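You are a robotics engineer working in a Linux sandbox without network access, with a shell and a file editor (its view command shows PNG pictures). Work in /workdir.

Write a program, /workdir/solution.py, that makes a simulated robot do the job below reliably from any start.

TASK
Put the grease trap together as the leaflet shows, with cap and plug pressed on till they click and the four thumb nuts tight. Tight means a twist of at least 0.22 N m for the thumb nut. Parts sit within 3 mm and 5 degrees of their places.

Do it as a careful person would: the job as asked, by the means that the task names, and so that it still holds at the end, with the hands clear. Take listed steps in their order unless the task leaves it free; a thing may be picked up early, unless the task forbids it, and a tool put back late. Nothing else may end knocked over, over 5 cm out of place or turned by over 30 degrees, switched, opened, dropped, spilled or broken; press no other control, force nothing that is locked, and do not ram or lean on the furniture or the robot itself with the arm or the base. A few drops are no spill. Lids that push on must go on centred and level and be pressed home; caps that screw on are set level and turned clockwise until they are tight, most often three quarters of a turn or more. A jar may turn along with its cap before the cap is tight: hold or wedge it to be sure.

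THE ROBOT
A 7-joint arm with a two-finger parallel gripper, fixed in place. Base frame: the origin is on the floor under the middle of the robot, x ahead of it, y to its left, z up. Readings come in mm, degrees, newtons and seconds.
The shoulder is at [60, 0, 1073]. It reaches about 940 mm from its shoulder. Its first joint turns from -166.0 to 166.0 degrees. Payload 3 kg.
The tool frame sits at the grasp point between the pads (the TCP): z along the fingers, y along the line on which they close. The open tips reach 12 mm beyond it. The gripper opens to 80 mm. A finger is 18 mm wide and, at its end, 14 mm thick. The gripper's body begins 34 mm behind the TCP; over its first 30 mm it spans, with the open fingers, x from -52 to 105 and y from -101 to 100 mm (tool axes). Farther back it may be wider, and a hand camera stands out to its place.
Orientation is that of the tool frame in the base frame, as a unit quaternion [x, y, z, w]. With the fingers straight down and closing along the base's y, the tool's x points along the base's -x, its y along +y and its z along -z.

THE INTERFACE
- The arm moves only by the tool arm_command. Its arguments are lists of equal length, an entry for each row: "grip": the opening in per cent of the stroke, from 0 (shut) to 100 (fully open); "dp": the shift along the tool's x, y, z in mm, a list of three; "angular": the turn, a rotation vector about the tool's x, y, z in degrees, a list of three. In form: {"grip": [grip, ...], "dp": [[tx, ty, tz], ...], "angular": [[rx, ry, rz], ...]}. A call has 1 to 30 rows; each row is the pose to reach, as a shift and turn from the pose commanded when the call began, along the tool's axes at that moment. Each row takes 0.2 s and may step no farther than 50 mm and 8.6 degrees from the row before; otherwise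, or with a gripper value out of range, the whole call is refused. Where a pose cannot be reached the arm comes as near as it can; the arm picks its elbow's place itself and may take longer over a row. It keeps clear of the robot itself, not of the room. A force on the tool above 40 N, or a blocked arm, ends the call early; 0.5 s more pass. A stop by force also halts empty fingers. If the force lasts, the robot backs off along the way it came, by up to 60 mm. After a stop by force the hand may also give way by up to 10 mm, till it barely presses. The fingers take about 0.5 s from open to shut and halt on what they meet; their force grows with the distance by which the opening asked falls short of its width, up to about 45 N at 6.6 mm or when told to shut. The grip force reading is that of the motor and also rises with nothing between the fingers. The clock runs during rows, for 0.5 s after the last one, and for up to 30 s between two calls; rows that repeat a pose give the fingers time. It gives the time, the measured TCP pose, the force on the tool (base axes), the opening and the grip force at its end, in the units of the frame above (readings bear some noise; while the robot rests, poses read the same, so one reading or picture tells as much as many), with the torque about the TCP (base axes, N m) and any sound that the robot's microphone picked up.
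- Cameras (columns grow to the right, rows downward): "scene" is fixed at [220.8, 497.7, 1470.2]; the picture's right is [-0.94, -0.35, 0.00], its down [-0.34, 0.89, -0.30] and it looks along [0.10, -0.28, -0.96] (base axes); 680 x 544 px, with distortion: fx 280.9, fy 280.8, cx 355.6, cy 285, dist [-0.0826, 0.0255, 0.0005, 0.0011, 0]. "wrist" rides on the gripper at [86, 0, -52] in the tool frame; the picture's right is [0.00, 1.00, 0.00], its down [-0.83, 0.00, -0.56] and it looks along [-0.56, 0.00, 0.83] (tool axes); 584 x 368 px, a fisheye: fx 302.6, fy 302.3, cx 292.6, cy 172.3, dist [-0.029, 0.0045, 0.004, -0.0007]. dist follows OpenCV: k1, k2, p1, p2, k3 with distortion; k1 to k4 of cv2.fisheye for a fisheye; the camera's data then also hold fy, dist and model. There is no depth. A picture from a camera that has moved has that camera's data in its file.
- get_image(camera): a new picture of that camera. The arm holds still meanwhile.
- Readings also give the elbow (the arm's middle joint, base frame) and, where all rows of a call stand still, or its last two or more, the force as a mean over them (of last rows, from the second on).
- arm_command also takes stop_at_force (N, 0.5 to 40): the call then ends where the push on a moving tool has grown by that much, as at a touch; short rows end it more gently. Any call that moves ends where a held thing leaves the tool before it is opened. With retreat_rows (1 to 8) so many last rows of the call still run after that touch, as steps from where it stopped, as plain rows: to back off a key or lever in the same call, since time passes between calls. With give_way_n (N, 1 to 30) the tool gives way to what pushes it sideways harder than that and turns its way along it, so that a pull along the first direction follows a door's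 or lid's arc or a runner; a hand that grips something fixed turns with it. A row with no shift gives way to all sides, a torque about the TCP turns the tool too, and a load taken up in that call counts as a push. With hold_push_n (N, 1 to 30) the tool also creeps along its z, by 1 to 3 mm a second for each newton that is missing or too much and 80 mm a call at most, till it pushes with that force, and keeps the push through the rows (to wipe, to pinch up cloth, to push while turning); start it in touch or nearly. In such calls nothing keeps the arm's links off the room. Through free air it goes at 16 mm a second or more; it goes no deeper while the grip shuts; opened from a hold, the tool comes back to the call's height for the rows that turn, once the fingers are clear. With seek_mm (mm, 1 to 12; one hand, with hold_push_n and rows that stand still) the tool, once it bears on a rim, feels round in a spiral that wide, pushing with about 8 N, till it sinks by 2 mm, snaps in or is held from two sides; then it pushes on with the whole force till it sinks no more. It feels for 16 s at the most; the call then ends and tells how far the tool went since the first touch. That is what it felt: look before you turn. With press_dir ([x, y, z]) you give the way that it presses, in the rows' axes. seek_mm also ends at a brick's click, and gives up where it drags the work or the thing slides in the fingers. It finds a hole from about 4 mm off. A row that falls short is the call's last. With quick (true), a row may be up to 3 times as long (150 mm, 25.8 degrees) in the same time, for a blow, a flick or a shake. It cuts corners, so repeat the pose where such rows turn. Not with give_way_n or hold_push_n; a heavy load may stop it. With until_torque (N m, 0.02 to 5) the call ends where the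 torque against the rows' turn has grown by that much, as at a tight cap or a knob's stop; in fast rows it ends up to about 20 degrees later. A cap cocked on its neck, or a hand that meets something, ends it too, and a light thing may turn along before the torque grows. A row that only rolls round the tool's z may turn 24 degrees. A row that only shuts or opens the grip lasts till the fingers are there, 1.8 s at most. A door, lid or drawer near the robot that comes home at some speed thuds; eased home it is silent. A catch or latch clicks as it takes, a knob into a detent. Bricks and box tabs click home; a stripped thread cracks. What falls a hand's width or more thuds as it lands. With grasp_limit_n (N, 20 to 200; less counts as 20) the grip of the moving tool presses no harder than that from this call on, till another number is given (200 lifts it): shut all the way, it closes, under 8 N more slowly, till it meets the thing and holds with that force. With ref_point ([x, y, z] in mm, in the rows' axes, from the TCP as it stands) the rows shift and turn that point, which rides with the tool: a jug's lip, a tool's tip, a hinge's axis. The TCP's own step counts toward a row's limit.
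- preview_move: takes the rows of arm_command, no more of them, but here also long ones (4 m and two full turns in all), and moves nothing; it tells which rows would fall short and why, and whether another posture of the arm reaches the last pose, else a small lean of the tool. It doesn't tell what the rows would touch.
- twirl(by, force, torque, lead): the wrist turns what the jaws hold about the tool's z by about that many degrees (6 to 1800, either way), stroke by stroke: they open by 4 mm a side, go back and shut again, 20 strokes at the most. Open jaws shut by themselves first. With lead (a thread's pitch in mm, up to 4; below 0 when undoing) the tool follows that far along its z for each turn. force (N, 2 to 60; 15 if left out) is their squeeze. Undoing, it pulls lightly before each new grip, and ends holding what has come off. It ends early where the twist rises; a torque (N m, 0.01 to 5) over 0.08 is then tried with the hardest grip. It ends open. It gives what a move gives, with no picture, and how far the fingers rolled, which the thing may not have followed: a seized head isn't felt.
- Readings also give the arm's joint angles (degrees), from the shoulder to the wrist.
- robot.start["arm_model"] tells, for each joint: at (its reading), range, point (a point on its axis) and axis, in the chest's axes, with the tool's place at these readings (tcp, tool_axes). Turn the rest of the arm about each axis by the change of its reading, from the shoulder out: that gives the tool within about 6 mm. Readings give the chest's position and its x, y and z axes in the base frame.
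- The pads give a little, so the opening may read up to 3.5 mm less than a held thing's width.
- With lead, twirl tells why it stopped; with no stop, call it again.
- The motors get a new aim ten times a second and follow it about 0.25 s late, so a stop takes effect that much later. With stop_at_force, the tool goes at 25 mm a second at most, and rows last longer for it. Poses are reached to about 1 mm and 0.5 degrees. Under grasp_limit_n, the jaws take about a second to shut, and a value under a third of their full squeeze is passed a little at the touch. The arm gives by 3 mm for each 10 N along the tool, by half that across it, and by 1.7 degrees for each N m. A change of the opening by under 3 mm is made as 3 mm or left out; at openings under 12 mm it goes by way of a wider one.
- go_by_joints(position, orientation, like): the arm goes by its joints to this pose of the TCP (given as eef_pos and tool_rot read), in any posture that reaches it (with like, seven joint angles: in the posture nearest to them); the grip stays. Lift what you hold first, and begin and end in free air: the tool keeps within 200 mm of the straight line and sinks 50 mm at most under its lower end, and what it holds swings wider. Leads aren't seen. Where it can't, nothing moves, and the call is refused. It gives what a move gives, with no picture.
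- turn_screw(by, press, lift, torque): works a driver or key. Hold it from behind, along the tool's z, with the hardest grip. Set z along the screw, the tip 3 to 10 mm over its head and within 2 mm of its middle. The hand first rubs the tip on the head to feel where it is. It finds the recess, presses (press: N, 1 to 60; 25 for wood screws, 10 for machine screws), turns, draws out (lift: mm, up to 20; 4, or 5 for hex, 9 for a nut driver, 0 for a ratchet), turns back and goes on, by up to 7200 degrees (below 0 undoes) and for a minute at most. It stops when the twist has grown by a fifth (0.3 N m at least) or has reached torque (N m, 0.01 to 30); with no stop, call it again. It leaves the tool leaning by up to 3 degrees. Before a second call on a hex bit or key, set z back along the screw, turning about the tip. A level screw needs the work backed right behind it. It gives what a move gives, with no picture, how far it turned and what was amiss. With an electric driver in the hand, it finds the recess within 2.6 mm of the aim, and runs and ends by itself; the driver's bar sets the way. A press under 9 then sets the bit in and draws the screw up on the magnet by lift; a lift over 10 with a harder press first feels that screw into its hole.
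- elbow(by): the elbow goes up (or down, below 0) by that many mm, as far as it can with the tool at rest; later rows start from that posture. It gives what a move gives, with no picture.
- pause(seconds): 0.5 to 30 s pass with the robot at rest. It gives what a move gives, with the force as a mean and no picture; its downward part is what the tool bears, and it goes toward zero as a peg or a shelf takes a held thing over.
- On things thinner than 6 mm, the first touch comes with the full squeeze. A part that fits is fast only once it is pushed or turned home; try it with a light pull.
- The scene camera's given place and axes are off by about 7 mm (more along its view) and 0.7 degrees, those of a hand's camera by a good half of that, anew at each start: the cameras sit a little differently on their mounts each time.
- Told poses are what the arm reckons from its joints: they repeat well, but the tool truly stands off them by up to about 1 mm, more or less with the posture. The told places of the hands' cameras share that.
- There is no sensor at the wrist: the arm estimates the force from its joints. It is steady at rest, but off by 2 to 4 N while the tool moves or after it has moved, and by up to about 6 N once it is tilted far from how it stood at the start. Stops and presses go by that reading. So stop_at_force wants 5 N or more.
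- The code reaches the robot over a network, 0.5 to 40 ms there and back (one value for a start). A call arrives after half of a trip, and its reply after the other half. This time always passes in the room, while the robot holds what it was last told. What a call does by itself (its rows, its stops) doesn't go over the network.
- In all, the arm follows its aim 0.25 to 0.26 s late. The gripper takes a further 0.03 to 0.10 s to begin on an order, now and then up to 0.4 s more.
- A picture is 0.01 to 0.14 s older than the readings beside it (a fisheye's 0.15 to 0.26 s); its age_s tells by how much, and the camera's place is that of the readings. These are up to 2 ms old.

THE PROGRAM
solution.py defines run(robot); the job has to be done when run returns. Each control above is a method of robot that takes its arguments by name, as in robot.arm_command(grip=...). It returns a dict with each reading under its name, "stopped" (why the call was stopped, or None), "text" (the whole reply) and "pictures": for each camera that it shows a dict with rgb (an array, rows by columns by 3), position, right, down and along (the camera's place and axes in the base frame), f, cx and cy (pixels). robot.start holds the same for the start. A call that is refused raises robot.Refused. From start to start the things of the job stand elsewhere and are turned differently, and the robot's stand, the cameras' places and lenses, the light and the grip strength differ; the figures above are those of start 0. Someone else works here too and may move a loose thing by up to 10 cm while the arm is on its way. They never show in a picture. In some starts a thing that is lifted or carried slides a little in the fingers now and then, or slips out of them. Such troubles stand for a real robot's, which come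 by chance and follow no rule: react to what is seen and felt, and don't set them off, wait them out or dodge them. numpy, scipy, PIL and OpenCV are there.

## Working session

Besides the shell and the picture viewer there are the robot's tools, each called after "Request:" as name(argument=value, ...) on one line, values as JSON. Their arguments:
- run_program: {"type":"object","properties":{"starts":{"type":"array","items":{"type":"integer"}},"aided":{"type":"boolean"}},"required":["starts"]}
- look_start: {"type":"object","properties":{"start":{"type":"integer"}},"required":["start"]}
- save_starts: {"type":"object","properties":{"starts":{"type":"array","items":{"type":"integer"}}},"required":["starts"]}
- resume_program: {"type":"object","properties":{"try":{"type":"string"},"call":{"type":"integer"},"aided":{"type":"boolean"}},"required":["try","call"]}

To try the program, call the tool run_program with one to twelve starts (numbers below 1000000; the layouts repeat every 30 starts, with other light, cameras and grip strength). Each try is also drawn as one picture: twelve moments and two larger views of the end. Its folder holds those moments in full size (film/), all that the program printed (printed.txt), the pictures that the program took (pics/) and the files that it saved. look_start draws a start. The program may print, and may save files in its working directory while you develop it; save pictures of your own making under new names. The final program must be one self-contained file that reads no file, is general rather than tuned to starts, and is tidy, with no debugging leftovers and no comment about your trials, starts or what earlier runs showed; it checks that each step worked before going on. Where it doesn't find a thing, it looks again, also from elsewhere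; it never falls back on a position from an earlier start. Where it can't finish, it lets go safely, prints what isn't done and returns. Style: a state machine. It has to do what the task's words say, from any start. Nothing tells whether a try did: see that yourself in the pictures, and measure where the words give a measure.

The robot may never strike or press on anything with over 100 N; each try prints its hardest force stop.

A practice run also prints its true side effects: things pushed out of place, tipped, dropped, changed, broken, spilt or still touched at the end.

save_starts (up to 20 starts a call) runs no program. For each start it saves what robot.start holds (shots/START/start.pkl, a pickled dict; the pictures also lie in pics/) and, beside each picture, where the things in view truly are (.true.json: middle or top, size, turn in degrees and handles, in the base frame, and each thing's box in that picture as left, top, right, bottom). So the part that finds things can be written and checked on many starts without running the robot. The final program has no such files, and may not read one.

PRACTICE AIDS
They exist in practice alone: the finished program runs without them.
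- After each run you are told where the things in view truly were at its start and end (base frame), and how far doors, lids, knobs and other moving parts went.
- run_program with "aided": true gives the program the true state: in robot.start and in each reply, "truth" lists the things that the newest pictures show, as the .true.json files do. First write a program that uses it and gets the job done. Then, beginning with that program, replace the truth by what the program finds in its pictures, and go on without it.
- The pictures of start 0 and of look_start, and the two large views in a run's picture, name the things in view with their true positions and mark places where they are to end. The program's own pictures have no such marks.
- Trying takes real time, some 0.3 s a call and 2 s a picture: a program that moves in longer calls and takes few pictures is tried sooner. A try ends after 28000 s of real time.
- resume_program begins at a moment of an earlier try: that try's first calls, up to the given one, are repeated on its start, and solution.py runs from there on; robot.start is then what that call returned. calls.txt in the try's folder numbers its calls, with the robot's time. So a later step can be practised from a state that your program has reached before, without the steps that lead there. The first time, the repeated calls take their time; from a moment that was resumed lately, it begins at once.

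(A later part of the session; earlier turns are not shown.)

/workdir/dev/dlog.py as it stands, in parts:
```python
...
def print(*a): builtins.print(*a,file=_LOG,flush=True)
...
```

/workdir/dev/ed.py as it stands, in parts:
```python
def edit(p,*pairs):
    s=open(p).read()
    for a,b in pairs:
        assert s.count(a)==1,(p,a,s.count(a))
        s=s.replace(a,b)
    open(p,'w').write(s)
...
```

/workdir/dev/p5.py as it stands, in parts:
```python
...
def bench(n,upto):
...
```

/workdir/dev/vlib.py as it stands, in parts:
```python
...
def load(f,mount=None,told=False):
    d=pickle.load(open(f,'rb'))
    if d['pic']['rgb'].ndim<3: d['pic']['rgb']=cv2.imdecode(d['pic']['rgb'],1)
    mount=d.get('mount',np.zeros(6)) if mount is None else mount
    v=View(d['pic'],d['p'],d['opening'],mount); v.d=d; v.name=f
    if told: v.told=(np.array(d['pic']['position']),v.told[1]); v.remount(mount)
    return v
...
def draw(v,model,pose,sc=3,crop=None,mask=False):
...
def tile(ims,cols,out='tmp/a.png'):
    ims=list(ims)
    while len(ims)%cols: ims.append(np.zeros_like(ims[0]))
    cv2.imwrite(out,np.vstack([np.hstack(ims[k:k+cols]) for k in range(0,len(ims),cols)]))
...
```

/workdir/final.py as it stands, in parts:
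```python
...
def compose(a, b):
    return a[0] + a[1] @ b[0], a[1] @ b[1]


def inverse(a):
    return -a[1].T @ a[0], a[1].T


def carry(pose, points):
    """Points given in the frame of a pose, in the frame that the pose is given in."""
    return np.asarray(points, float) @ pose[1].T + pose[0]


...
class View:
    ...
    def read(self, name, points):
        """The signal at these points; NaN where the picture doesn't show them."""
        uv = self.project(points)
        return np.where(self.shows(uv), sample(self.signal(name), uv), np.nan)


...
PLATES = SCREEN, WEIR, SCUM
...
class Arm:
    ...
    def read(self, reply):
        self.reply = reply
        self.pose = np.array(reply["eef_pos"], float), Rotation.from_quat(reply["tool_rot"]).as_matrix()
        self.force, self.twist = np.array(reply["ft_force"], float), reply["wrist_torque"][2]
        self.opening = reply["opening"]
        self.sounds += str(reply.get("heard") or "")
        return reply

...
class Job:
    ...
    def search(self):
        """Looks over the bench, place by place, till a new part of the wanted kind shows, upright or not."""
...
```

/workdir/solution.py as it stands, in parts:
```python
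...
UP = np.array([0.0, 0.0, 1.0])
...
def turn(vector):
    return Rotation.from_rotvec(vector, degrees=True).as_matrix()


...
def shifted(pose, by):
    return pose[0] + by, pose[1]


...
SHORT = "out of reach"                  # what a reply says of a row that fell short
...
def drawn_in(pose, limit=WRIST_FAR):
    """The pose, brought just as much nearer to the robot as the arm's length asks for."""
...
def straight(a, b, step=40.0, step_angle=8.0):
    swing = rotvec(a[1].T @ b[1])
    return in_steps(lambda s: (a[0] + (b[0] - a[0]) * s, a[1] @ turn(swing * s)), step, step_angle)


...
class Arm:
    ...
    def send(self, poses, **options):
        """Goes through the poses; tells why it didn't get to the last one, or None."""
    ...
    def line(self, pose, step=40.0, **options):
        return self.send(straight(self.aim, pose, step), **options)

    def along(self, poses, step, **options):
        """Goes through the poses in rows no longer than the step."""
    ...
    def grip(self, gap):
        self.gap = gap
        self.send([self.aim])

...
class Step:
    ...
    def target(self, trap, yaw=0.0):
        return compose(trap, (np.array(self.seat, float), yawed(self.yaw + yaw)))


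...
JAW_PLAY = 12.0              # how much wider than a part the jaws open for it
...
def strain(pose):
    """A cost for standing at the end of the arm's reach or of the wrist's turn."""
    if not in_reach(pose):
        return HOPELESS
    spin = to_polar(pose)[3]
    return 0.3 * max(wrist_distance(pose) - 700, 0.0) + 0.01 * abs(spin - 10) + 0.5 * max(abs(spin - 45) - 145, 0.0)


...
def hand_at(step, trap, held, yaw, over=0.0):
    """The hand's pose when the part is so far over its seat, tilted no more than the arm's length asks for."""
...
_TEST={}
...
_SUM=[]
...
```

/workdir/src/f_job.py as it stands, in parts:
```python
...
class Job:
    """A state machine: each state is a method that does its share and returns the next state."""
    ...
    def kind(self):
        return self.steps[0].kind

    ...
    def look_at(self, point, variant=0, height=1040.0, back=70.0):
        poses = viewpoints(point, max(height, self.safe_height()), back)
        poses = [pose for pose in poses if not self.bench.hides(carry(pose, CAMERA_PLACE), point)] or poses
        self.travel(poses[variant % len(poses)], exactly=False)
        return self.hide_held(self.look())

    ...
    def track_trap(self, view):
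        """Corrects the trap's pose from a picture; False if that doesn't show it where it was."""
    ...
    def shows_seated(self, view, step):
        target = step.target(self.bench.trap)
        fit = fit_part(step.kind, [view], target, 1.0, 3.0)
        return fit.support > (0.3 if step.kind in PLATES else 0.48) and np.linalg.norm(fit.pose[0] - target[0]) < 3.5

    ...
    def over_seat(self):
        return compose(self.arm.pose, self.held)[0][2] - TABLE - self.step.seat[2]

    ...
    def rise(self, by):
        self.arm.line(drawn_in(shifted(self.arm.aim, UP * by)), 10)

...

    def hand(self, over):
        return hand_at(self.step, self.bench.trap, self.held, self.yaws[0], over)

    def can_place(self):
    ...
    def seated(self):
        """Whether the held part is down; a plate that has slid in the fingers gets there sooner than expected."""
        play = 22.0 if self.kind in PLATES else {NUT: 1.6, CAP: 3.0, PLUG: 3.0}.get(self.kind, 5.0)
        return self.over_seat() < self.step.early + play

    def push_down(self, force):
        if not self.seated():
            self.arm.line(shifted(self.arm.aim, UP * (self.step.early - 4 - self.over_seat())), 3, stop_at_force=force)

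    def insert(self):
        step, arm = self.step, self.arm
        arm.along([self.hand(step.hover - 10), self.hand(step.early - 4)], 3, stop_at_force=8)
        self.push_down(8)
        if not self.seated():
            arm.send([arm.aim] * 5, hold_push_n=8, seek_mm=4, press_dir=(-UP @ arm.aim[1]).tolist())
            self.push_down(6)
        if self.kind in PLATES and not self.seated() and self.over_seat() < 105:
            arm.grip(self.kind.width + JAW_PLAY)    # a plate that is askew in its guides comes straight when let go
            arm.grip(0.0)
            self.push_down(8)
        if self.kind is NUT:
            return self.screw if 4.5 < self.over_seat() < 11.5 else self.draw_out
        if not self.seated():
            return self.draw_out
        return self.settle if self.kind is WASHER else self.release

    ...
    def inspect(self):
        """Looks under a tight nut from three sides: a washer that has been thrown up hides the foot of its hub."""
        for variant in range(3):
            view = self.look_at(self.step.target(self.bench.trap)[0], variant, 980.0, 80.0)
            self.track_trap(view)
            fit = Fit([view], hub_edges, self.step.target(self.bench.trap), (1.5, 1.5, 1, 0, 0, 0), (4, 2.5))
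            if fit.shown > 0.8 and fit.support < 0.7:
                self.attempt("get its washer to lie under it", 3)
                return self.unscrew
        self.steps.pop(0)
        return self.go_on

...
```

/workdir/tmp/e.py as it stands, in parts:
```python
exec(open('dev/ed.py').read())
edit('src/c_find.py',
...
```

```bash
cd /workdir && python3 - <<'E'
import glob,re,collections
n=0;ev=[]
for f in sorted(glob.glob('runs/*/log.txt')):
    L=open(f).read().split('\n')+['[x] end']
    for i,l in enumerate(L):
        if re.search(r'\] insert \w+ plate',l):
            n+=1; j=i+1; body=[]
            while j<len(L) and not L[j].startswith('['): body.append(L[j]); j+=1
            seek=[b for b in body if 'first touch' in b]
            th=[x for x in L[max(0,i-14):i] if 'truth held' in x][-1:]
            if seek or 'release' not in L[j]:
                ev.append((f.split('/')[1],l.split()[4],th[0].strip()[11:36] if th else '',re.search(r'touch: (\[.*?\])',seek[0]).group(1) if seek else '',L[j].split('] ')[1][:40] if j<len(L) and '] ' in L[j] else ''))
print(n,len(ev))
for e in ev: print(*e)
E
```

```text
191 17
023_start121 weir [-0.4  0.5 69.1] 0 weir p [0.5, 1.7, 0.0] release weir plate over -0.5 F [ 1.1 -4.
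027_start130 screen [ 1.1 -0.2 68.8] 1 screen [2.0, 2.0, -79.7] release screen plate over 12.4 F [-0.9  
027_start130 scum [ 0.1  0.1 68.7] 0 scum p [-3.8, -0.9, -6.1] draw_out scum plate over 126.5 F [-2.7 -
027_start130 scum [-0.2 -0.3 71.4] 2 scum p [0.3, 0.5, -6.1] draw_out scum plate over 130.3 F [-1.1  
027_start130 scum [ 0.7 -0.1 70.8] 0 scum p [-0.8, 2.4, -35.3] draw_out scum plate over 95.3 F [-1.9 -1
027_start130 scum [ 2.8 -0.1 69.3] 2 scum p [-0.8, -1.4, -0.4] draw_out scum plate over 93.8 F [-1.8 -0
027_start130 scum [ 3.8 -0.6 71.3] 2 scum p [-7.5, -2.6, 0.7] draw_out scum plate over 93.7 F [-1.2 -1
027_start130 scum [11.4  0.1 70.8] 3 scum p [3.7, -3.7, -48.3] lost scum plate at [578.  455.5 966. 
027_start142 screen [ 0.4  0.1 52.7] 0 screen [0.4, -0.7, -21.1] release screen plate over 13.7 F [ 0.8 -
039_start158 scum [ 0.8 -0.8 70.1] 0 scum p [0.5, -0.7, -0.4] release scum plate over -0.7 F [-1.8 -3.
039_start160 screen [-1.5  1.7 69.3] 1 screen [0.7, 1.6, -0.4] release screen plate over -0.9 F [-0.4 -
039_start160 weir [ 0.2  1.5 69.2] 0 weir p [1.7, 1.7, -63.4] release weir plate over -0.8 F [0.1 0.  
041_start162 scum [ 7.5  0.5 61. ] 7 scum p [-0.3, 3.9, -45.2] lost scum plate at [553.5 412.3 982.3
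051_start162 scum [-4.3 -0.2 68.4] 4 scum p [-4.2, 0.5, -45.3] draw_out scum plate over 92.0 F [-2.6 -4
051_start162 scum [-26.5  -1.8  47.2] 42 sc [-6.7, -9.5, -10.2] lost scum plate at [557.9 409.2 964.1
052_start162 scum [-2.   0.  68.5] 2 scum p  end
052_start192 scum [-1.2 -1.9 69.6] 0 scum p  end
```

```bash
cd /workdir && cat dev/vlib.py && cat dev/show.py && ls runs/051_start162 | head -5
```

```text
import sys,glob,pickle,time,os
for f in sorted(glob.glob('/workdir/src/[a-e]*.py')): exec(compile(open(f).read(),f,'exec'))
np.set_printoptions(precision=2,suppress=True,linewidth=170)
def load(f,mount=None,told=False):
    d=pickle.load(open(f,'rb'))
    if d['pic']['rgb'].ndim<3: d['pic']['rgb']=cv2.imdecode(d['pic']['rgb'],1)
    mount=d.get('mount',np.zeros(6)) if mount is None else mount
    v=View(d['pic'],d['p'],d['opening'],mount); v.d=d; v.name=f
    if told: v.told=(np.array(d['pic']['position']),v.told[1]); v.remount(mount)
    return v
def truth(run):
    T={}
    for t in pickle.load(open(run+'/truth.pk','rb')): T.setdefault(t['name'],[]).append(standing(*t['centre'][:2],t['yaw']))
    return T
def draw(v,model,pose,sc=3,crop=None,mask=False):
    im=np.clip(v.rgb[:,:,::-1],0,255); im=(255*(im/255.)**.75).astype(np.uint8)
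    if mask: im[v.clear==0]//=2
    im=cv2.resize(im,None,fx=sc,fy=sc,interpolation=cv2.INTER_CUBIC); pts=[]
    for e in model(carry(inverse(pose),v.eye)):
        uv=(v.project(carry(pose,e.points))+.5)*sc-.5; pts.append(uv); cl=trace(v,pose,e,2.5)[2]
        for p,c in zip(uv,cl): cv2.circle(im,tuple(np.round(p).astype(int)),1,(0,255,0) if c>.5 else (0,0,255),-1)
    if crop:
        c=np.vstack(pts).mean(0); im=cv2.getRectSubPix(im,crop,tuple(map(float,c)))
    return im
def tile(ims,cols,out='tmp/a.png'):
    ims=list(ims)
    while len(ims)%cols: ims.append(np.zeros_like(ims[0]))
    cv2.imwrite(out,np.vstack([np.hstack(ims[k:k+cols]) for k in range(0,len(ims),cols)]))
def pp(pose): return np.r_[pose[0],bearing(pose[1][:,0])]

def shapefit(items,make,x0,reaches=(6,4,3,2,2,2),prior=None,verbose=True,mount=None):
    """items: (view,pose); make(x,eye,k)->edges. fits the shape parameters; mount(x,k) may give the mount of item k"""
    x=np.array(x0,float)+1e-3; x0=x.copy(); pr=np.full(len(x),20.) if prior is None else np.array(prior,float)
    three=make.__code__.co_argcount==3
    mk=(lambda x,e,k:make(x,e,k)) if three else (lambda x,e,k:make(x,e))
    for reach in reaches:
        M=[]
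        for k,(v,pose) in enumerate(items):
            if mount: v.remount(mount(x,k))
            eye=carry(inverse(pose),v.eye); es=mk(x,eye,k); tr=[trace(v,pose,e,reach) for e in es]
            f,n,cl,sh=[np.concatenate(p) for p in zip(*tr)]
            M.append((v,pose,eye,f,n,cl*np.concatenate([np.full(len(e.points),e.weight) for e in es])))
        def res(x):
            r=[]
            for k,(v,pose,eye,found,normal,cl) in enumerate(M):
                if mount: v.remount(mount(x,k))
                P=np.vstack([e.points for e in mk(x,eye,k)]); r.append(((v.project(carry(pose,P))-found)*normal).sum(1))
            return np.concatenate(r)
        r=res(x); J=np.column_stack([(res(x+1e-5*e)-r)*1e5 for e in np.eye(len(x))]); cl=np.concatenate([m[-1] for m in M]); st=0*x; sc=max(.5,reach/4)
        for wd in (3*sc,2*sc,sc,sc,sc):
            w=cl/(1+((r+J@st)/wd)**2)**2; H=(J.T*w)@J+np.diag(pr**-2)
            st=-np.linalg.solve(H,(J.T*w)@r+(x-x0)/pr**2)
        x=x+st
    r=res(x)
    if verbose: print(x,'\nsd',np.sqrt(np.diag(np.linalg.inv(H)))*.4,'med',np.median(np.abs(r[cl>.5])))
    return x
import sys,pickle,cv2,numpy as np
# show.py out scale cols files...
out,sc,cols=sys.argv[1],float(sys.argv[2]),int(sys.argv[3]); ims=[]
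for f in sys.argv[4:]:
    rot=f.endswith('@'); f=f.rstrip('@')
    crop=None
    if ':' in f: f,c=f.split(':'); crop=list(map(int,c.split(',')))
    if f.endswith('pkl'):
        im=pickle.load(open(f,'rb'))['pic']['rgb']; im=(im if im.ndim==3 else cv2.imdecode(im,1))[:,:,::-1].copy()
    else: im=cv2.imread(f)
    if crop: im=im[crop[1]:crop[3],crop[0]:crop[2]]
    if rot: im=im[::-1,::-1]
    im=cv2.resize(im,None,fx=sc,fy=sc,interpolation=cv2.INTER_CUBIC if sc>1 else cv2.INTER_AREA); cv2.putText(im,f.split('/')[-1][:-4],(4,16),0,.55,(0,255,255),1); ims.append(im)
H=max(i.shape[0] for i in ims);W=max(i.shape[1] for i in ims)
ims=[cv2.copyMakeBorder(i,0,H-i.shape[0],0,W-i.shape[1],0) for i in ims]
while len(ims)%cols: ims.append(np.zeros_like(ims[0]))
cv2.imwrite(out,np.vstack([np.hstack(ims[k:k+cols]) for k in range(0,len(ims),cols)]))
calls.txt
film
film.png
log.txt
pics
```

```bash
cd /workdir && cat > tmp/t1.py <<'E'
exec(open('dev/vlib.py').read())
ims=[]
for f in ['runs/051_start162/v025_bring.pkl']+sorted(glob.glob('runs/041_start162/v*_bring.pkl'))[2:3]+['runs/051_start162/v020_bring.pkl']+sorted(glob.glob('runs/052_start162/v*_bring.pkl'))[-1:]:
    v=load(f); k=[k for k in PLATES if k.name==v.d['kind']][0]; pose=compose(v.tool,v.d['held'])
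    print(f,k.name,carry(inverse(pose),v.eye),[ (t['name'],t['tilt']) for t in v.d['truth'] if t['name']==k.name])
    ims.append(draw(v,k.edges,pose,1.3,mask=True))
tile(ims,2)
E
python3 tmp/t1.py
```

```text
runs/051_start162/v025_bring.pkl scum plate [ 59.29  -6.48 202.49] [('scum plate', 4)]
runs/051_start162/v020_bring.pkl weir plate [-117.48    6.48  185.19] [('weir plate', 0)]
runs/052_start162/v053_bring.pkl scum plate [ 54.13  -6.33 207.26] [('scum plate', 2)]
```

View /workdir/tmp/a.png

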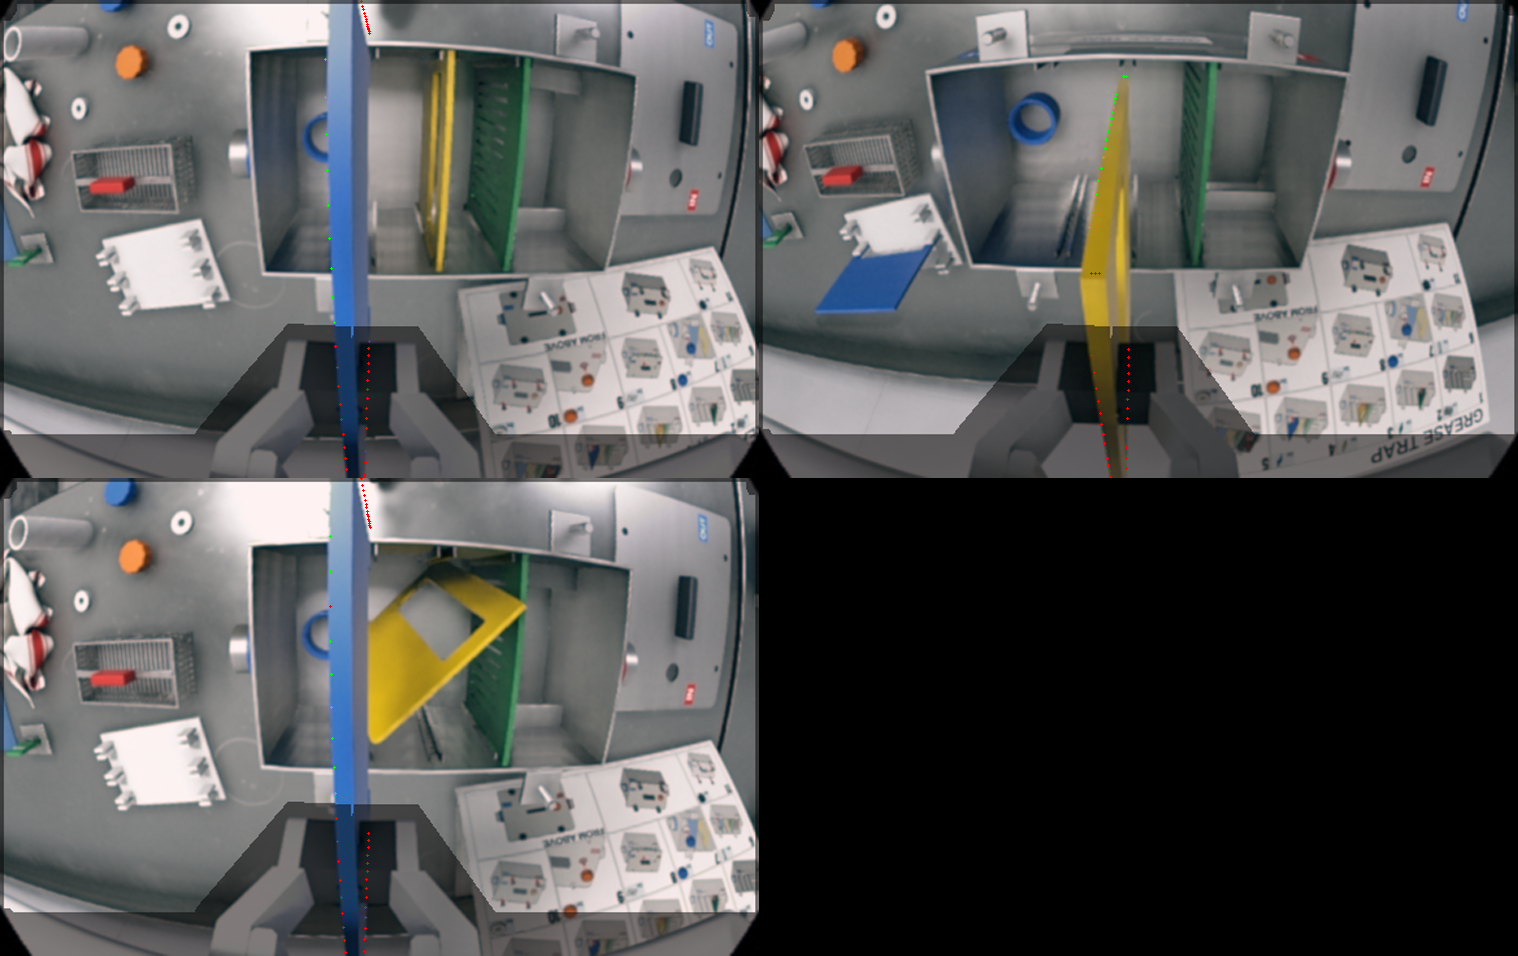

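```bash
cd /workdir && cp -r src tmp/src_052 && python3 - <<'E'
exec(open('dev/ed.py').read())
edit('src/f_job.py',
('''    def hand(self, over):
        return hand_at(self.step, self.bench.trap, self.held, self.yaws[0], over)
''','''    def hand(self, over, spin=0.0):
        return hand_at(self.step, self.bench.trap, self.held, self.yaws[0] + spin, over)
'''),
('''    def insert(self):
        step, arm = self.step, self.arm
        arm.along([self.hand(step.hover - 10), self.hand(step.early - 4)], 3, stop_at_force=8)
        self.push_down(8)
        if not self.seated():
            arm.send([arm.aim] * 5, hold_push_n=8, seek_mm=4, press_dir=(-UP @ arm.aim[1]).tolist())
            self.push_down(6)
        if self.kind in PLATES and not self.seated() and self.over_seat() < 105:
            arm.grip(self.kind.width + JAW_PLAY)    # a plate that is askew in its guides comes straight when let go
            arm.grip(0.0)
            self.push_down(8)
''','''    def caught_on_rim(self):
        return self.kind in PLATES and self.over_seat() > 112

    def funnel(self):
        """A plate that has pivoted in the fingers goes in aslant; as it is turned back, the walls set it straight."""
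        arm, low = self.arm, self.over_seat() - 6
        slant = min((35.0, -35.0), key=lambda angle: strain(self.hand(low, angle)))

        def aslant(share, side, over):
            pose = self.hand(over, slant * share)
            shift = side * compose(pose, self.held)[1][:, 0] + 8 * self.bench.trap[1][:, 0]
            return drawn_in(shifted(pose, share * shift))

        for side in (0, 25, -25):
            self.rise(self.step.hover - self.over_seat())
            arm.line(aslant(1, side, self.step.hover), 10)
            if arm.along([aslant(1, side, low)], 2.5, stop_at_force=7) in (None, SHORT):
                way = zip(np.linspace(1, 0, 24), np.linspace(low, max(low + 2, 138), 24))
                arm.along([aslant(share, side, over) for share, over in way], 4, until_torque=0.9)
                return

    def insert(self):
        step, arm = self.step, self.arm
        arm.along([self.hand(step.hover - 10), self.hand(step.early - 4)], 3, stop_at_force=8)
        if self.caught_on_rim():
            self.funnel()
        self.push_down(8)
        if not self.seated() and not self.caught_on_rim():
            arm.send([arm.aim] * 5, hold_push_n=8, seek_mm=4, press_dir=(-UP @ arm.aim[1]).tolist())
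            self.push_down(6)
        if self.kind in PLATES and not self.seated() and not self.caught_on_rim():
            arm.grip(self.kind.width + JAW_PLAY)    # a plate that is askew in its guides comes straight when let go
            arm.grip(0.0)
            self.push_down(8)
'''),
('if fit.shown > 0.8 and fit.support < 0.7:','if fit.shown > 0.8 and fit.support < 0.58:'))
E
cat > tmp/probe.py <<'E'
_TEST.update(only=('screen plate','weir plate','scum plate'))
_ins=Job.insert
_TILT={}
def insert(self):
    if self.kind.name not in _TILT:
        seed=int(self.robot.start['pictures']['wrist']['rgb'].astype(int).sum()); r=np.random.default_rng(seed+len(_TILT))
        t=_TILT[self.kind.name]=float(r.choice([-1,1])*r.choice([2.5,4,6,9,13]))
        _SUM.append(f'tilt{t}')
        self.held=compose((np.zeros(3),turn([0,t,0])),self.held)
        self.arm.line(drawn_in(self.hand(self.step.hover+15)),6)
    return _ins(self)
Job.insert=insert
_fun=Job.funnel
def funnel(self):
    _SUM.append('funnel'); print('      funnel from',self.over_seat(),self.arm.force,self.arm.reply['wrist_torque']); _fun(self); print('      funnel to',self.over_seat(),self.arm.force,self.arm.reply['wrist_torque'])
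Job.funnel=funnel
_chk=Job.check
def check(self):
    if not self.tries['see it in its place',self.step]:
        for v,b in ((1,30.),(2,30.),(3,30.),(1,0.)):
            view=self.look_at(self.step.target(self.bench.trap)[0],v,1010.0,b); self.track_trap(view); print('   variant',v,b,carry(inverse(self.step.target(self.bench.trap)),view.eye)); self.shows_seated(view,self.step)
    return _chk(self)
Job.check=check
E
sh dev/mk.sh; python3 dev/lint.py; cat tmp/probe.py >> solution.py
```

```text
undefined set()
unused set()
lines 2110 long 0
```

Request:
run_program(starts=[120,123,128,132,137], aided=true)

```text
start 120: the program ran to its end; ended at 430 s after 181 calls; force stops 0; side effects: none; picture: runs/053_start120/film.png
truly, at the start (base frame, mm): grease trap middle [511.0, 556.0, 828.0], turned -133.0 degrees; screen plate middle [717.0, 416.0, 817.0], turned -22.0 degrees; weir plate middle [689.0, 345.0, 817.0], turned -22.0 degrees; scum plate middle [703.0, 381.0, 817.0], turned -22.0 degrees; strainer basket middle [568.0, 256.0, 779.0], turned -161.0 degrees; dip pipe middle [394.0, 214.0, 799.0], turned -39.0 degrees; trap lid middle [154.0, 715.0, 756.0], turned -143.0 degrees; nylon washer middle [272.0, 575.0, 744.0], turned 125.0 degrees; nylon washer middle [354.0, 346.0, 744.0], turned 147.0 degrees; nylon washer middle [183.0, 435.0, 744.0], turned 64.0 degrees; nylon washer middle [513.0, 96.0, 744.0], turned -177.0 degrees; pipe cap middle [445.0, 327.0, 753.0], turned 159.0 degrees; sampling plug middle [701.0, 203.0, 752.0], turned 93.0 degrees; thumb nut middle [112.0, 477.0, 753.0], turned 78.0 degrees; thumb nut middle [261.0, 456.0, 753.0], turned 142.0 degrees; thumb nut middle [338.0, 432.0, 753.0], turned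 -30.0 degrees
truly, at the end (base frame, mm): grease trap middle [511.0, 556.0, 828.0], turned -133.0 degrees; screen plate middle [543.0, 589.0, 818.0], turned 137.0 degrees; weir plate middle [507.0, 552.0, 818.0], turned 137.0 degrees; scum plate middle [471.0, 515.0, 818.0], turned 136.0 degrees; strainer basket middle [568.0, 256.0, 779.0], turned -161.0 degrees; dip pipe middle [394.0, 214.0, 799.0], turned -39.0 degrees; trap lid middle [154.0, 715.0, 756.0], turned -143.0 degrees; nylon washer middle [272.0, 575.0, 744.0], turned 125.0 degrees; nylon washer middle [354.0, 346.0, 744.0], turned 147.0 degrees; nylon washer middle [183.0, 435.0, 744.0], turned 64.0 degrees; nylon washer middle [513.0, 96.0, 744.0], turned -177.0 degrees; pipe cap middle [445.0, 327.0, 753.0], turned 159.0 degrees; sampling plug middle [701.0, 203.0, 752.0], turned 93.0 degrees; thumb nut middle [112.0, 477.0, 753.0], turned 78.0 degrees; thumb nut middle [261.0, 456.0, 753.0], turned 142.0 degrees; thumb nut middle [338.0, 432.0, 753.0], turned -30.0 degrees
SUMMARY 404 r 429.7 s tilt13.0 funnel draw_out:screen tilt-4.0 funnel tilt6.0 funnel left 0

start 123: the program ran to its end; ended at 389 s after 164 calls; force stops 0; side effects: none; picture: runs/053_start123/film.png
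truly, at the start (base frame, mm): grease trap middle [546.0, 510.0, 828.0], turned -136.0 degrees; screen plate middle [752.0, 322.0, 817.0], turned -48.0 degrees; weir plate middle [696.0, 271.0, 817.0], turned -48.0 degrees; scum plate middle [724.0, 296.0, 817.0], turned -48.0 degrees; strainer basket middle [594.0, 249.0, 779.0], turned 48.0 degrees; dip pipe middle [636.0, 36.0, 799.0], turned -96.0 degrees; trap lid middle [197.0, 735.0, 756.0], turned -126.0 degrees; nylon washer middle [385.0, 377.0, 744.0], turned 48.0 degrees; nylon washer middle [648.0, 117.0, 744.0], turned 162.0 degrees; nylon washer middle [504.0, 164.0, 744.0], turned 105.0 degrees; nylon washer middle [572.0, 152.0, 744.0], turned 42.0 degrees; pipe cap middle [390.0, 295.0, 753.0], turned 132.0 degrees; sampling plug middle [472.0, 225.0, 752.0], turned -7.0 degrees; thumb nut middle [113.0, 538.0, 753.0], turned -149.0 degrees; thumb nut middle [278.0, 566.0, 753.0], turned -108.0 degrees; thumb nut middle [241.0, 501.0, 753.0], turned 104.0 degrees
truly, at the end (base frame, mm): grease trap middle [546.0, 510.0, 828.0], turned -136.0 degrees; screen plate middle [579.0, 542.0, 818.0], turned 134.0 degrees; weir plate middle [540.0, 506.0, 818.0], turned 133.0 degrees; scum plate middle [504.0, 470.0, 818.0], turned 134.0 degrees; strainer basket middle [594.0, 249.0, 779.0], turned 48.0 degrees; dip pipe middle [636.0, 36.0, 799.0], turned -96.0 degrees; trap lid middle [197.0, 735.0, 756.0], turned -126.0 degrees; nylon washer middle [385.0, 377.0, 744.0], turned 48.0 degrees; nylon washer middle [648.0, 117.0, 744.0], turned 162.0 degrees; nylon washer middle [504.0, 164.0, 744.0], turned 105.0 degrees; nylon washer middle [572.0, 152.0, 744.0], turned 42.0 degrees; pipe cap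 middle [390.0, 295.0, 753.0], turned 132.0 degrees; sampling plug middle [472.0, 225.0, 752.0], turned -7.0 degrees; thumb nut middle [113.0, 538.0, 753.0], turned -149.0 degrees; thumb nut middle [278.0, 566.0, 753.0], turned -108.0 degrees; thumb nut middle [241.0, 501.0, 753.0], turned 104.0 degrees
SUMMARY 373 r 389.0 s tilt-6.0 funnel tilt4.0 funnel tilt2.5 funnel left 0

start 128: the program ran to its end; ended at 826 s after 332 calls; force stops 0; side effects: none; picture: runs/053_start128/film.png
truly, at the start (base frame, mm): grease trap middle [358.0, 563.0, 828.0], turned -46.0 degrees; screen plate middle [681.0, 439.0, 817.0], turned -18.0 degrees; weir plate middle [657.0, 366.0, 817.0], turned -18.0 degrees; scum plate middle [669.0, 403.0, 817.0], turned -18.0 degrees; strainer basket middle [513.0, 346.0, 779.0], turned 44.0 degrees; dip pipe middle [439.0, 161.0, 799.0], turned -25.0 degrees; trap lid middle [93.0, 768.0, 756.0], turned -124.0 degrees; nylon washer middle [176.0, 530.0, 744.0], turned -93.0 degrees; nylon washer middle [313.0, 297.0, 744.0], turned -159.0 degrees; nylon washer middle [502.0, 208.0, 744.0], turned 113.0 degrees; nylon washer middle [567.0, 236.0, 744.0], turned -74.0 degrees; pipe cap middle [546.0, 158.0, 753.0], turned -31.0 degrees; sampling plug middle [460.0, 290.0, 752.0], turned -142.0 degrees; thumb nut middle [108.0, 511.0, 753.0], turned -113.0 degrees; thumb nut middle [-20.0, 597.0, 753.0], turned -54.0 degrees; thumb nut middle [186.0, 444.0, 753.0], turned 151.0 degrees
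truly, at the end (base frame, mm): grease trap middle [358.0, 563.0, 828.0], turned -46.0 degrees; screen plate middle [326.0, 596.0, 818.0], turned 44.0 degrees; weir plate middle [361.0, 558.0, 818.0], turned 43.0 degrees; scum plate middle [379.0, 505.0, 844.0], turned 43.0 degrees; strainer basket middle [513.0, 346.0, 779.0], turned 44.0 degrees; dip pipe middle [439.0, 161.0, 799.0], turned -25.0 degrees; trap lid middle [93.0, 768.0, 756.0], turned -124.0 degrees; nylon washer middle [176.0, 530.0, 744.0], turned -93.0 degrees; nylon washer middle [313.0, 297.0, 744.0], turned -159.0 degrees; nylon washer middle [502.0, 208.0, 744.0], turned 113.0 degrees; nylon washer middle [567.0, 236.0, 744.0], turned -74.0 degrees; pipe cap middle [546.0, 158.0, 753.0], turned -31.0 degrees; sampling plug middle [460.0, 290.0, 752.0], turned -142.0 degrees; thumb nut middle [108.0, 511.0, 753.0], turned -113.0 degrees; thumb nut middle [-20.0, 597.0, 753.0], turned -54.0 degrees; thumb nut middle [186.0, 444.0, 753.0], turned 151.0 degrees
SUMMARY 784 r 826.1 s tilt6.0 funnel tilt-2.5 funnel draw_out:weir tilt-13.0 draw_out:scum draw_out:scum lost:scum retake:scum search:scum STUCK:Stuck('30 attempts to find it have failed') left 1

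start 132: the program ran to its end; ended at 767 s after 327 calls; force stops 0; side effects: none; picture: runs/053_start132/film.png
truly, at the start (base frame, mm): grease trap middle [517.0, 453.0, 828.0], turned -50.0 degrees; screen plate middle [874.0, 334.0, 817.0], turned -40.0 degrees; weir plate middle [825.0, 276.0, 817.0], turned -40.0 degrees; scum plate middle [849.0, 305.0, 817.0], turned -40.0 degrees; strainer basket middle [754.0, 221.0, 779.0], turned 39.0 degrees; dip pipe middle [682.0, 41.0, 799.0], turned -114.0 degrees; trap lid middle [257.0, 669.0, 756.0], turned -138.0 degrees; nylon washer middle [367.0, 285.0, 744.0], turned 173.0 degrees; nylon washer middle [590.0, 170.0, 744.0], turned 123.0 degrees; nylon washer middle [458.0, 234.0, 744.0], turned 42.0 degrees; nylon washer middle [748.0, 97.0, 744.0], turned 5.0 degrees; pipe cap middle [603.0, 72.0, 753.0], turned -59.0 degrees; sampling plug middle [652.0, 145.0, 752.0], turned 167.0 degrees; thumb nut middle [253.0, 443.0, 753.0], turned 148.0 degrees; thumb nut middle [303.0, 402.0, 753.0], turned 131.0 degrees; thumb nut middle [343.0, 353.0, 753.0], turned 128.0 degrees
truly, at the end (base frame, mm): grease trap middle [517.0, 453.0, 828.0], turned -50.0 degrees; screen plate middle [487.0, 488.0, 818.0], turned -140.0 degrees; weir plate middle [521.0, 449.0, 818.0], turned 40.0 degrees; scum plate middle [574.0, 424.0, 840.0], turned -141.0 degrees; strainer basket middle [754.0, 221.0, 779.0], turned 39.0 degrees; dip pipe middle [682.0, 41.0, 799.0], turned -114.0 degrees; trap lid middle [257.0, 669.0, 756.0], turned -138.0 degrees; nylon washer middle [367.0, 285.0, 744.0], turned 173.0 degrees; nylon washer middle [590.0, 170.0, 744.0], turned 123.0 degrees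; nylon washer middle [458.0, 234.0, 744.0], turned 42.0 degrees; nylon washer middle [748.0, 97.0, 744.0], turned 5.0 degrees; pipe cap middle [603.0, 72.0, 753.0], turned -59.0 degrees; sampling plug middle [652.0, 145.0, 752.0], turned 167.0 degrees; thumb nut middle [253.0, 443.0, 753.0], turned 148.0 degrees; thumb nut middle [303.0, 402.0, 753.0], turned 131.0 degrees; thumb nut middle [343.0, 353.0, 753.0], turned 128.0 degrees
SUMMARY 795 r 766.8 s tilt4.0 funnel tilt4.0 funnel draw_out:weir tilt13.0 draw_out:scum draw_out:scum draw_out:scum draw_out:scum draw_out:scum lost:scum retake:scum search:scum STUCK:Stuck("the arm's way is blocked") left 1

start 137: the program ran to its end; ended at 398 s after 166 calls; force stops 0; side effects: none; picture: runs/053_start137/film.png
truly, at the start (base frame, mm): grease trap middle [437.0, 478.0, 828.0], turned -46.0 degrees; screen plate middle [772.0, 338.0, 817.0], turned -68.0 degrees; weir plate middle [702.0, 309.0, 817.0], turned -68.0 degrees; scum plate middle [737.0, 323.0, 817.0], turned -68.0 degrees; strainer basket middle [645.0, 173.0, 779.0], turned 33.0 degrees; dip pipe middle [408.0, 260.0, 799.0], turned 160.0 degrees; trap lid middle [75.0, 720.0, 756.0], turned 49.0 degrees; nylon washer middle [359.0, 341.0, 744.0], turned -119.0 degrees; nylon washer middle [564.0, 89.0, 744.0], turned 122.0 degrees; nylon washer middle [338.0, 247.0, 744.0], turned -124.0 degrees; nylon washer middle [588.0, 295.0, 744.0], turned 67.0 degrees; pipe cap middle [507.0, 147.0, 753.0], turned 107.0 degrees; sampling plug middle [460.0, 227.0, 752.0], turned 129.0 degrees; thumb nut middle [173.0, 462.0, 753.0], turned 107.0 degrees; thumb nut middle [223.0, 422.0, 753.0], turned 40.0 degrees; thumb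 nut middle [295.0, 395.0, 753.0], turned -23.0 degrees
truly, at the end (base frame, mm): grease trap middle [437.0, 478.0, 828.0], turned -46.0 degrees; screen plate middle [406.0, 511.0, 818.0], turned -136.0 degrees; weir plate middle [441.0, 473.0, 818.0], turned -136.0 degrees; scum plate middle [478.0, 435.0, 818.0], turned -136.0 degrees; strainer basket middle [645.0, 173.0, 779.0], turned 33.0 degrees; dip pipe middle [408.0, 260.0, 799.0], turned 160.0 degrees; trap lid middle [75.0, 720.0, 756.0], turned 49.0 degrees; nylon washer middle [359.0, 341.0, 744.0], turned -119.0 degrees; nylon washer middle [564.0, 89.0, 744.0], turned 122.0 degrees; nylon washer middle [338.0, 247.0, 744.0], turned -124.0 degrees; nylon washer middle [588.0, 295.0, 744.0], turned 67.0 degrees; pipe cap middle [507.0, 147.0, 753.0], turned 107.0 degrees; sampling plug middle [460.0, 227.0, 752.0], turned 129.0 degrees; thumb nut middle [173.0, 462.0, 753.0], turned 107.0 degrees; thumb nut middle [223.0, 422.0, 753.0], turned 40.0 degrees; thumb nut middle [295.0, 395.0, 753.0], turned -23.0 degrees
SUMMARY 387 r 398.4 s tilt13.0 funnel draw_out:screen tilt-13.0 funnel draw_out:weir tilt-2.5 funnel left 0
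```

```bash
cd /workdir && for s in 120 123 128 132 137; do echo "== $s"; grep -E "funnel|\] (insert|release|draw_out|lost)|truth held|first touch" runs/053_start$s/log.txt | cut -c1-150 | head -34; done | cut -c1-135 | head -150
```

```text
== 120
      truth held [-1.2  0.2 70. ] 0 screen plate
[115s c55 122r] insert screen plate 
      funnel from 127.31111950631794 [1.6 1.9 1.3] [0.04, 0.15, 0.22]
      funnel to 138.30893158294452 [ 0.6  1.1 -0.3] [0.0, 0.06, 0.11]
[151s c65 161r] draw_out screen plate over 128.0 F [ 0.1 -0.6  2.4] xy [-0.9  0. ]
      truth held [-14.4   0.   73.5] 0 screen plate
      truth held [-14.7   0.9  72.4] 13 screen plate
[165s c72 179r] insert screen plate 
[179s c75 196r] release screen plate over -3.1 F [1.5 0.3 2.1] xy [ 1.1 -0.6]
      truth held [ 0.2 -0.6 69.5] 0 weir plate
[250s c108 250r] insert weir plate 
      funnel from 136.73972644165246 [0.6 0.7 2. ] [0.23, 0.02, -0.08]
      funnel to 139.26103218390188 [-2.8  1.6  4. ] [0.23, 0.63, -0.13]
[286s c117 288r] release weir plate over -0.5 F [0.3 1.2 1.4] xy [-2.7  0.4]
      truth held [-0.3 -0.8 69.7] 0 scum plate
[362s c156 342r] insert scum plate 
      funnel from 135.7910523650844 [ 0.6 -0.2  2.7] [0.12, 0.27, -0.04]
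      funnel to 139.4068529098654 [ 3.6 -1.4  3.8] [-0.08, -0.39, -0.13]
[401s c165 385r] release scum plate over -0.9 F [ 0.8 -0.7  3.9] xy [-0.3  0.8]
SUMMARY 404 r 429.7 s tilt13.0 funnel draw_out:screen tilt-4.0 funnel tilt6.0 funnel left 0
== 123
      truth held [ 0.5 -0.2 69.1] 0 screen plate
[113s c53 125r] insert screen plate 
      funnel from 135.73590000651393 [-0.4  0.6 -1.4] [-0.08, -0.27, -0.09]
      funnel to 139.64152732946172 [-3.7  3.   1.4] [-0.09, 0.32, -0.15]
[149s c62 168r] release screen plate over 0.3 F [ 1.2 -0.5  1. ] xy [-2.3  0.2]
      truth held [ 0.4  0.  69. ] 0 weir plate
[220s c96 226r] insert weir plate 
      funnel from 138.46849339653875 [0.4 1.4 0.3] [-0.03, 0.04, -0.08]
      funnel to 139.4788178206029 [ 5.7 -2.1  1.1] [-0.24, -0.16, -0.27]
[255s c105 264r] release weir plate over -0.1 F [1.9 0.3 0.1] xy [-0.3 -0.4]
      truth held [-0.1  0.6 69.9] 0 scum plate
[326s c139 316r] insert scum plate 
      funnel from 139.92797948884288 [2.3 0.4 0.5] [-0.01, 0.15, -0.09]
      funnel to 139.7466611856006 [ 3.  -1.6  0. ] [-0.02, -0.32, -0.13]
[361s c148 354r] release scum plate over -0.3 F [1.7 0.3 1.6] xy [0.3 0.5]
SUMMARY 373 r 389.0 s tilt-6.0 funnel tilt4.0 funnel tilt2.5 funnel left 0
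== 128
      truth held [ 1.3 -0.3 69.2] 0 screen plate
[116s c58 121r] insert screen plate 
      funnel from 135.17754232474897 [-0.8 -0.3  0.7] [0.31, -0.14, 0.2]
      funnel to 138.19131692482915 [-6.7 -3.2  1.5] [0.05, 0.55, 0.12]
[154s c67 166r] release screen plate over -0.3 F [2.1 2.9 8.5] xy [-0.5 -0.6]
      truth held [-1.1  0.6 68.8] 0 weir plate
[226s c100 223r] insert weir plate 
      funnel from 139.63237083332842 [-0.5 -0.8  0.9] [0.08, 0.13, 0.13]
      funnel to 139.0533736630889 [3.5 2.  1.4] [0.33, -0.32, 0.07]
[249s c107 247r] draw_out weir plate over 137.7 F [-0.4  0.9  2.2] xy [ 3.  -0.1]
      truth held [ 0.7  0.1 69.9] 1 weir plate
      truth held [ 1.   0.6 70. ] 2 weir plate
[256s c113 255r] insert weir plate 
      >> 278.3 [359.9 557.7 879. ] [ 0.4  0.4 -0.8] open 4.0 ['the tool went since the first touch: [-0.4, 0.7, -5.7]', 'stopped in row
[278s c117 283r] release weir plate over -1.1 F [ 0.4  0.4 -0.8] xy [-2.5 -0.1]
      truth held [ 0.8 -0.2 69.8] 0 scum plate
[348s c150 332r] insert scum plate 
      >> 364.8 [400.2 524.6 964.2] [-0.2  0.9  0.6] open 4.0 ['the tool went since the first touch: [2.8, 3.0, -6.1]', 'stopped in row 
[370s c159 356r] draw_out scum plate over 83.2 F [-0.9  0.8  1.8] xy [-4.  1.]
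      truth held [-24.4   0.3  58.3] 20 scum plate
      truth held [-24.6  -0.1  58.1] 37 scum plate
[378s c165 365r] insert scum plate 
      >> 397.9 [397.1 527.4 963.4] [-0.2 -0.7  0.3] open 3.2 ['the tool went since the first touch: [-0.3, 5.7, -3.9]', 'stopped in row
[402s c173 389r] draw_out scum plate over 83.6 F [-0.6 -0.7  1.3] xy [2.8 3.7]
      truth held [-27.7  -0.5  58.3] 22 scum plate
      truth held [-27.7   0.2  58.2] 39 scum plate
[411s c179 399r] insert scum plate 
      >> 431.4 [403.5 526.  959.3] [0.9 0.3 0.8] open 3.0 ['the tool went since the first touch: [6.0, 4.5, -8.2]', 'stopped in row 5: 
[435s c186 423r] lost scum plate at [403.7 526.1 958.8] local [ 59.    8.8 218.8]
SUMMARY 784 r 826.1 s tilt6.0 funnel tilt-2.5 funnel draw_out:weir tilt-13.0 draw_out:scum draw_out:scum lost:scum retake:scum search:s
== 132
      truth held [-0.9  0.8 70. ] 1 screen plate
[94s c43 101r] insert screen plate 
      funnel from 137.78274859805015 [-1.1  0.2 -0.9] [-0.05, -0.18, 0.24]
      funnel to 139.1194061936975 [-1.4 -0.1  0.6] [-0.32, 0.39, 0.06]
[130s c52 147r] release screen plate over -2.7 F [ 3.8 -1.2  0.2] xy [-0.3 -0.7]
      truth held [ 0.6 -0.4 69.8] 0 weir plate
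[195s c79 202r] insert weir plate 
      funnel from 126.78428986402514 [ 2.8  0.7 -0.1] [0.13, 0.28, -0.06]
      funnel to 137.71236116248087 [2.6 1.1 0.2] [-0.02, 0.13, 0.0]
[221s c86 229r] draw_out weir plate over 127.2 F [ 0.7 -1.3 -0.2] xy [0.2 1.2]
      truth held [ 6.6  0.4 77.2] 4 weir plate
      truth held [ 6.2  0.1 76.2] 8 weir plate
[227s c92 237r] insert weir plate 
      >> 246.1 [496.3 427.7 883.9] [ 0.5 -1.   0.8] open 4.0 ['the tool went since the first touch: [1.7, 1.5, -78.5]']
[246s c96 261r] release weir plate over -0.2 F [ 0.5 -1.   0.8] xy [-1.8 -0.7]
      truth held [-1.6 -0.1 69.5] 2 scum plate
[307s c123 308r] insert scum plate 
      >> 335.9 [557.  418.4 966.2] [-4.4 -7.   9.7] open 4.0 ['the tool went since the first touch: [-7.1, -0.3, -7.5]']
[340s c132 346r] draw_out scum plate over 83.4 F [0.9 0.4 0.9] xy [2.9 4.9]
      truth held [-26.9   0.4  57.5] 41 scum plate
      truth held [-27.1   0.2  57. ] 37 scum plate
[349s c138 356r] insert scum plate 
      >> 368.6 [562.1 412.9 966.6] [2.3 1.6 1.6] open 4.0 ['the tool went since the first touch: [-2.6, -5.4, -3.0]', 'stopped in row 5
[374s c146 385r] draw_out scum plate over 84.1 F [1.8 0.  0.1] xy [-4.9 -2.2]
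      truth held [-28.6   0.2  58.1] 41 scum plate
      truth held [-28.8  -0.1  58.2] 38 scum plate
[382s c152 396r] insert scum plate 
      >> 396.1 [559.5 415.1 965.3] [ 1.4 -2.1  1.1] open 4.0 ['the tool went since the first touch: [-5.3, -3.8, -5.5]', 'stopped in ro
[401s c160 419r] draw_out scum plate over 83.5 F [ 1.1 -1.9  1.2] xy [-1.4  0.6]
      truth held [-28.5   0.5  57.7] 41 scum plate
      truth held [-27.7   0.2  57.7] 37 scum plate
[409s c166 429r] insert scum plate 
      >> 425.4 [560.7 412.6 966.1] [ 1.5 -0.5 -0.2] open 4.0 ['the tool went since the first touch: [-3.3, -4.2, -2.9]', 'stopped in ro
[430s c174 454r] draw_out scum plate over 83.5 F [ 1.7 -1.4  1.6] xy [-3.2 -1.1]
== 137
      truth held [ 0.4  0.6 69.8] 0 screen plate
[99s c44 103r] insert screen plate 
      funnel from 128.03316349105148 [ 0.3 -0.5  0.2] [0.09, 0.14, 0.03]
      funnel to 137.6269581743918 [ 0.4 -0.6  0.1] [-0.01, 0.11, 0.04]
[134s c54 143r] draw_out screen plate over 128.4 F [-0.2 -0.8  1.8] xy [-0.8 -0. ]
      truth held [-13.2   0.6  71.9] 0 screen plate
      truth held [-13.1   0.8  71.4] 13 screen plate
[143s c61 155r] insert screen plate 
[158s c64 172r] release screen plate over -0.3 F [0.8 0.1 1.3] xy [1.4 0.6]
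      truth held [ 0.1  1.1 69.4] 0 weir plate
[224s c97 227r] insert weir plate 
      funnel from 128.3140977950461 [ 0.1 -0.2  1.2] [0.09, 0.03, -0.06]
      funnel to 137.91185967193246 [0.1 0.3 1.6] [0.11, -0.02, -0.1]
[249s c104 253r] draw_out weir plate over 127.4 F [0.5 0.  0.9] xy [-0.  0.]
      truth held [16.2  0.7 72.5] 1 weir plate
      truth held [15.6  1.  71.9] 14 weir plate
[258s c111 264r] insert weir plate 
[272s c114 280r] release weir plate over 0.5 F [ 0.2 -0.7  1.4] xy [0.  0.5]
      truth held [-0.4  0.7 70. ] 0 scum plate
[335s c144 327r] insert scum plate 
      funnel from 138.89408787672812 [0.3 0.5 0. ] [0.09, 0.16, 0.04]
      funnel to 139.99588125562923 [3.9 1.4 2.5] [0.17, -0.34, -0.03]
[370s c153 368r] release scum plate over -1.0 F [-0.6  0.9  0.2] xy [-0.3 -0.4]
SUMMARY 387 r 398.4 s tilt13.0 funnel draw_out:screen tilt-13.0 funnel draw_out:weir tilt-2.5 funnel left 0
```

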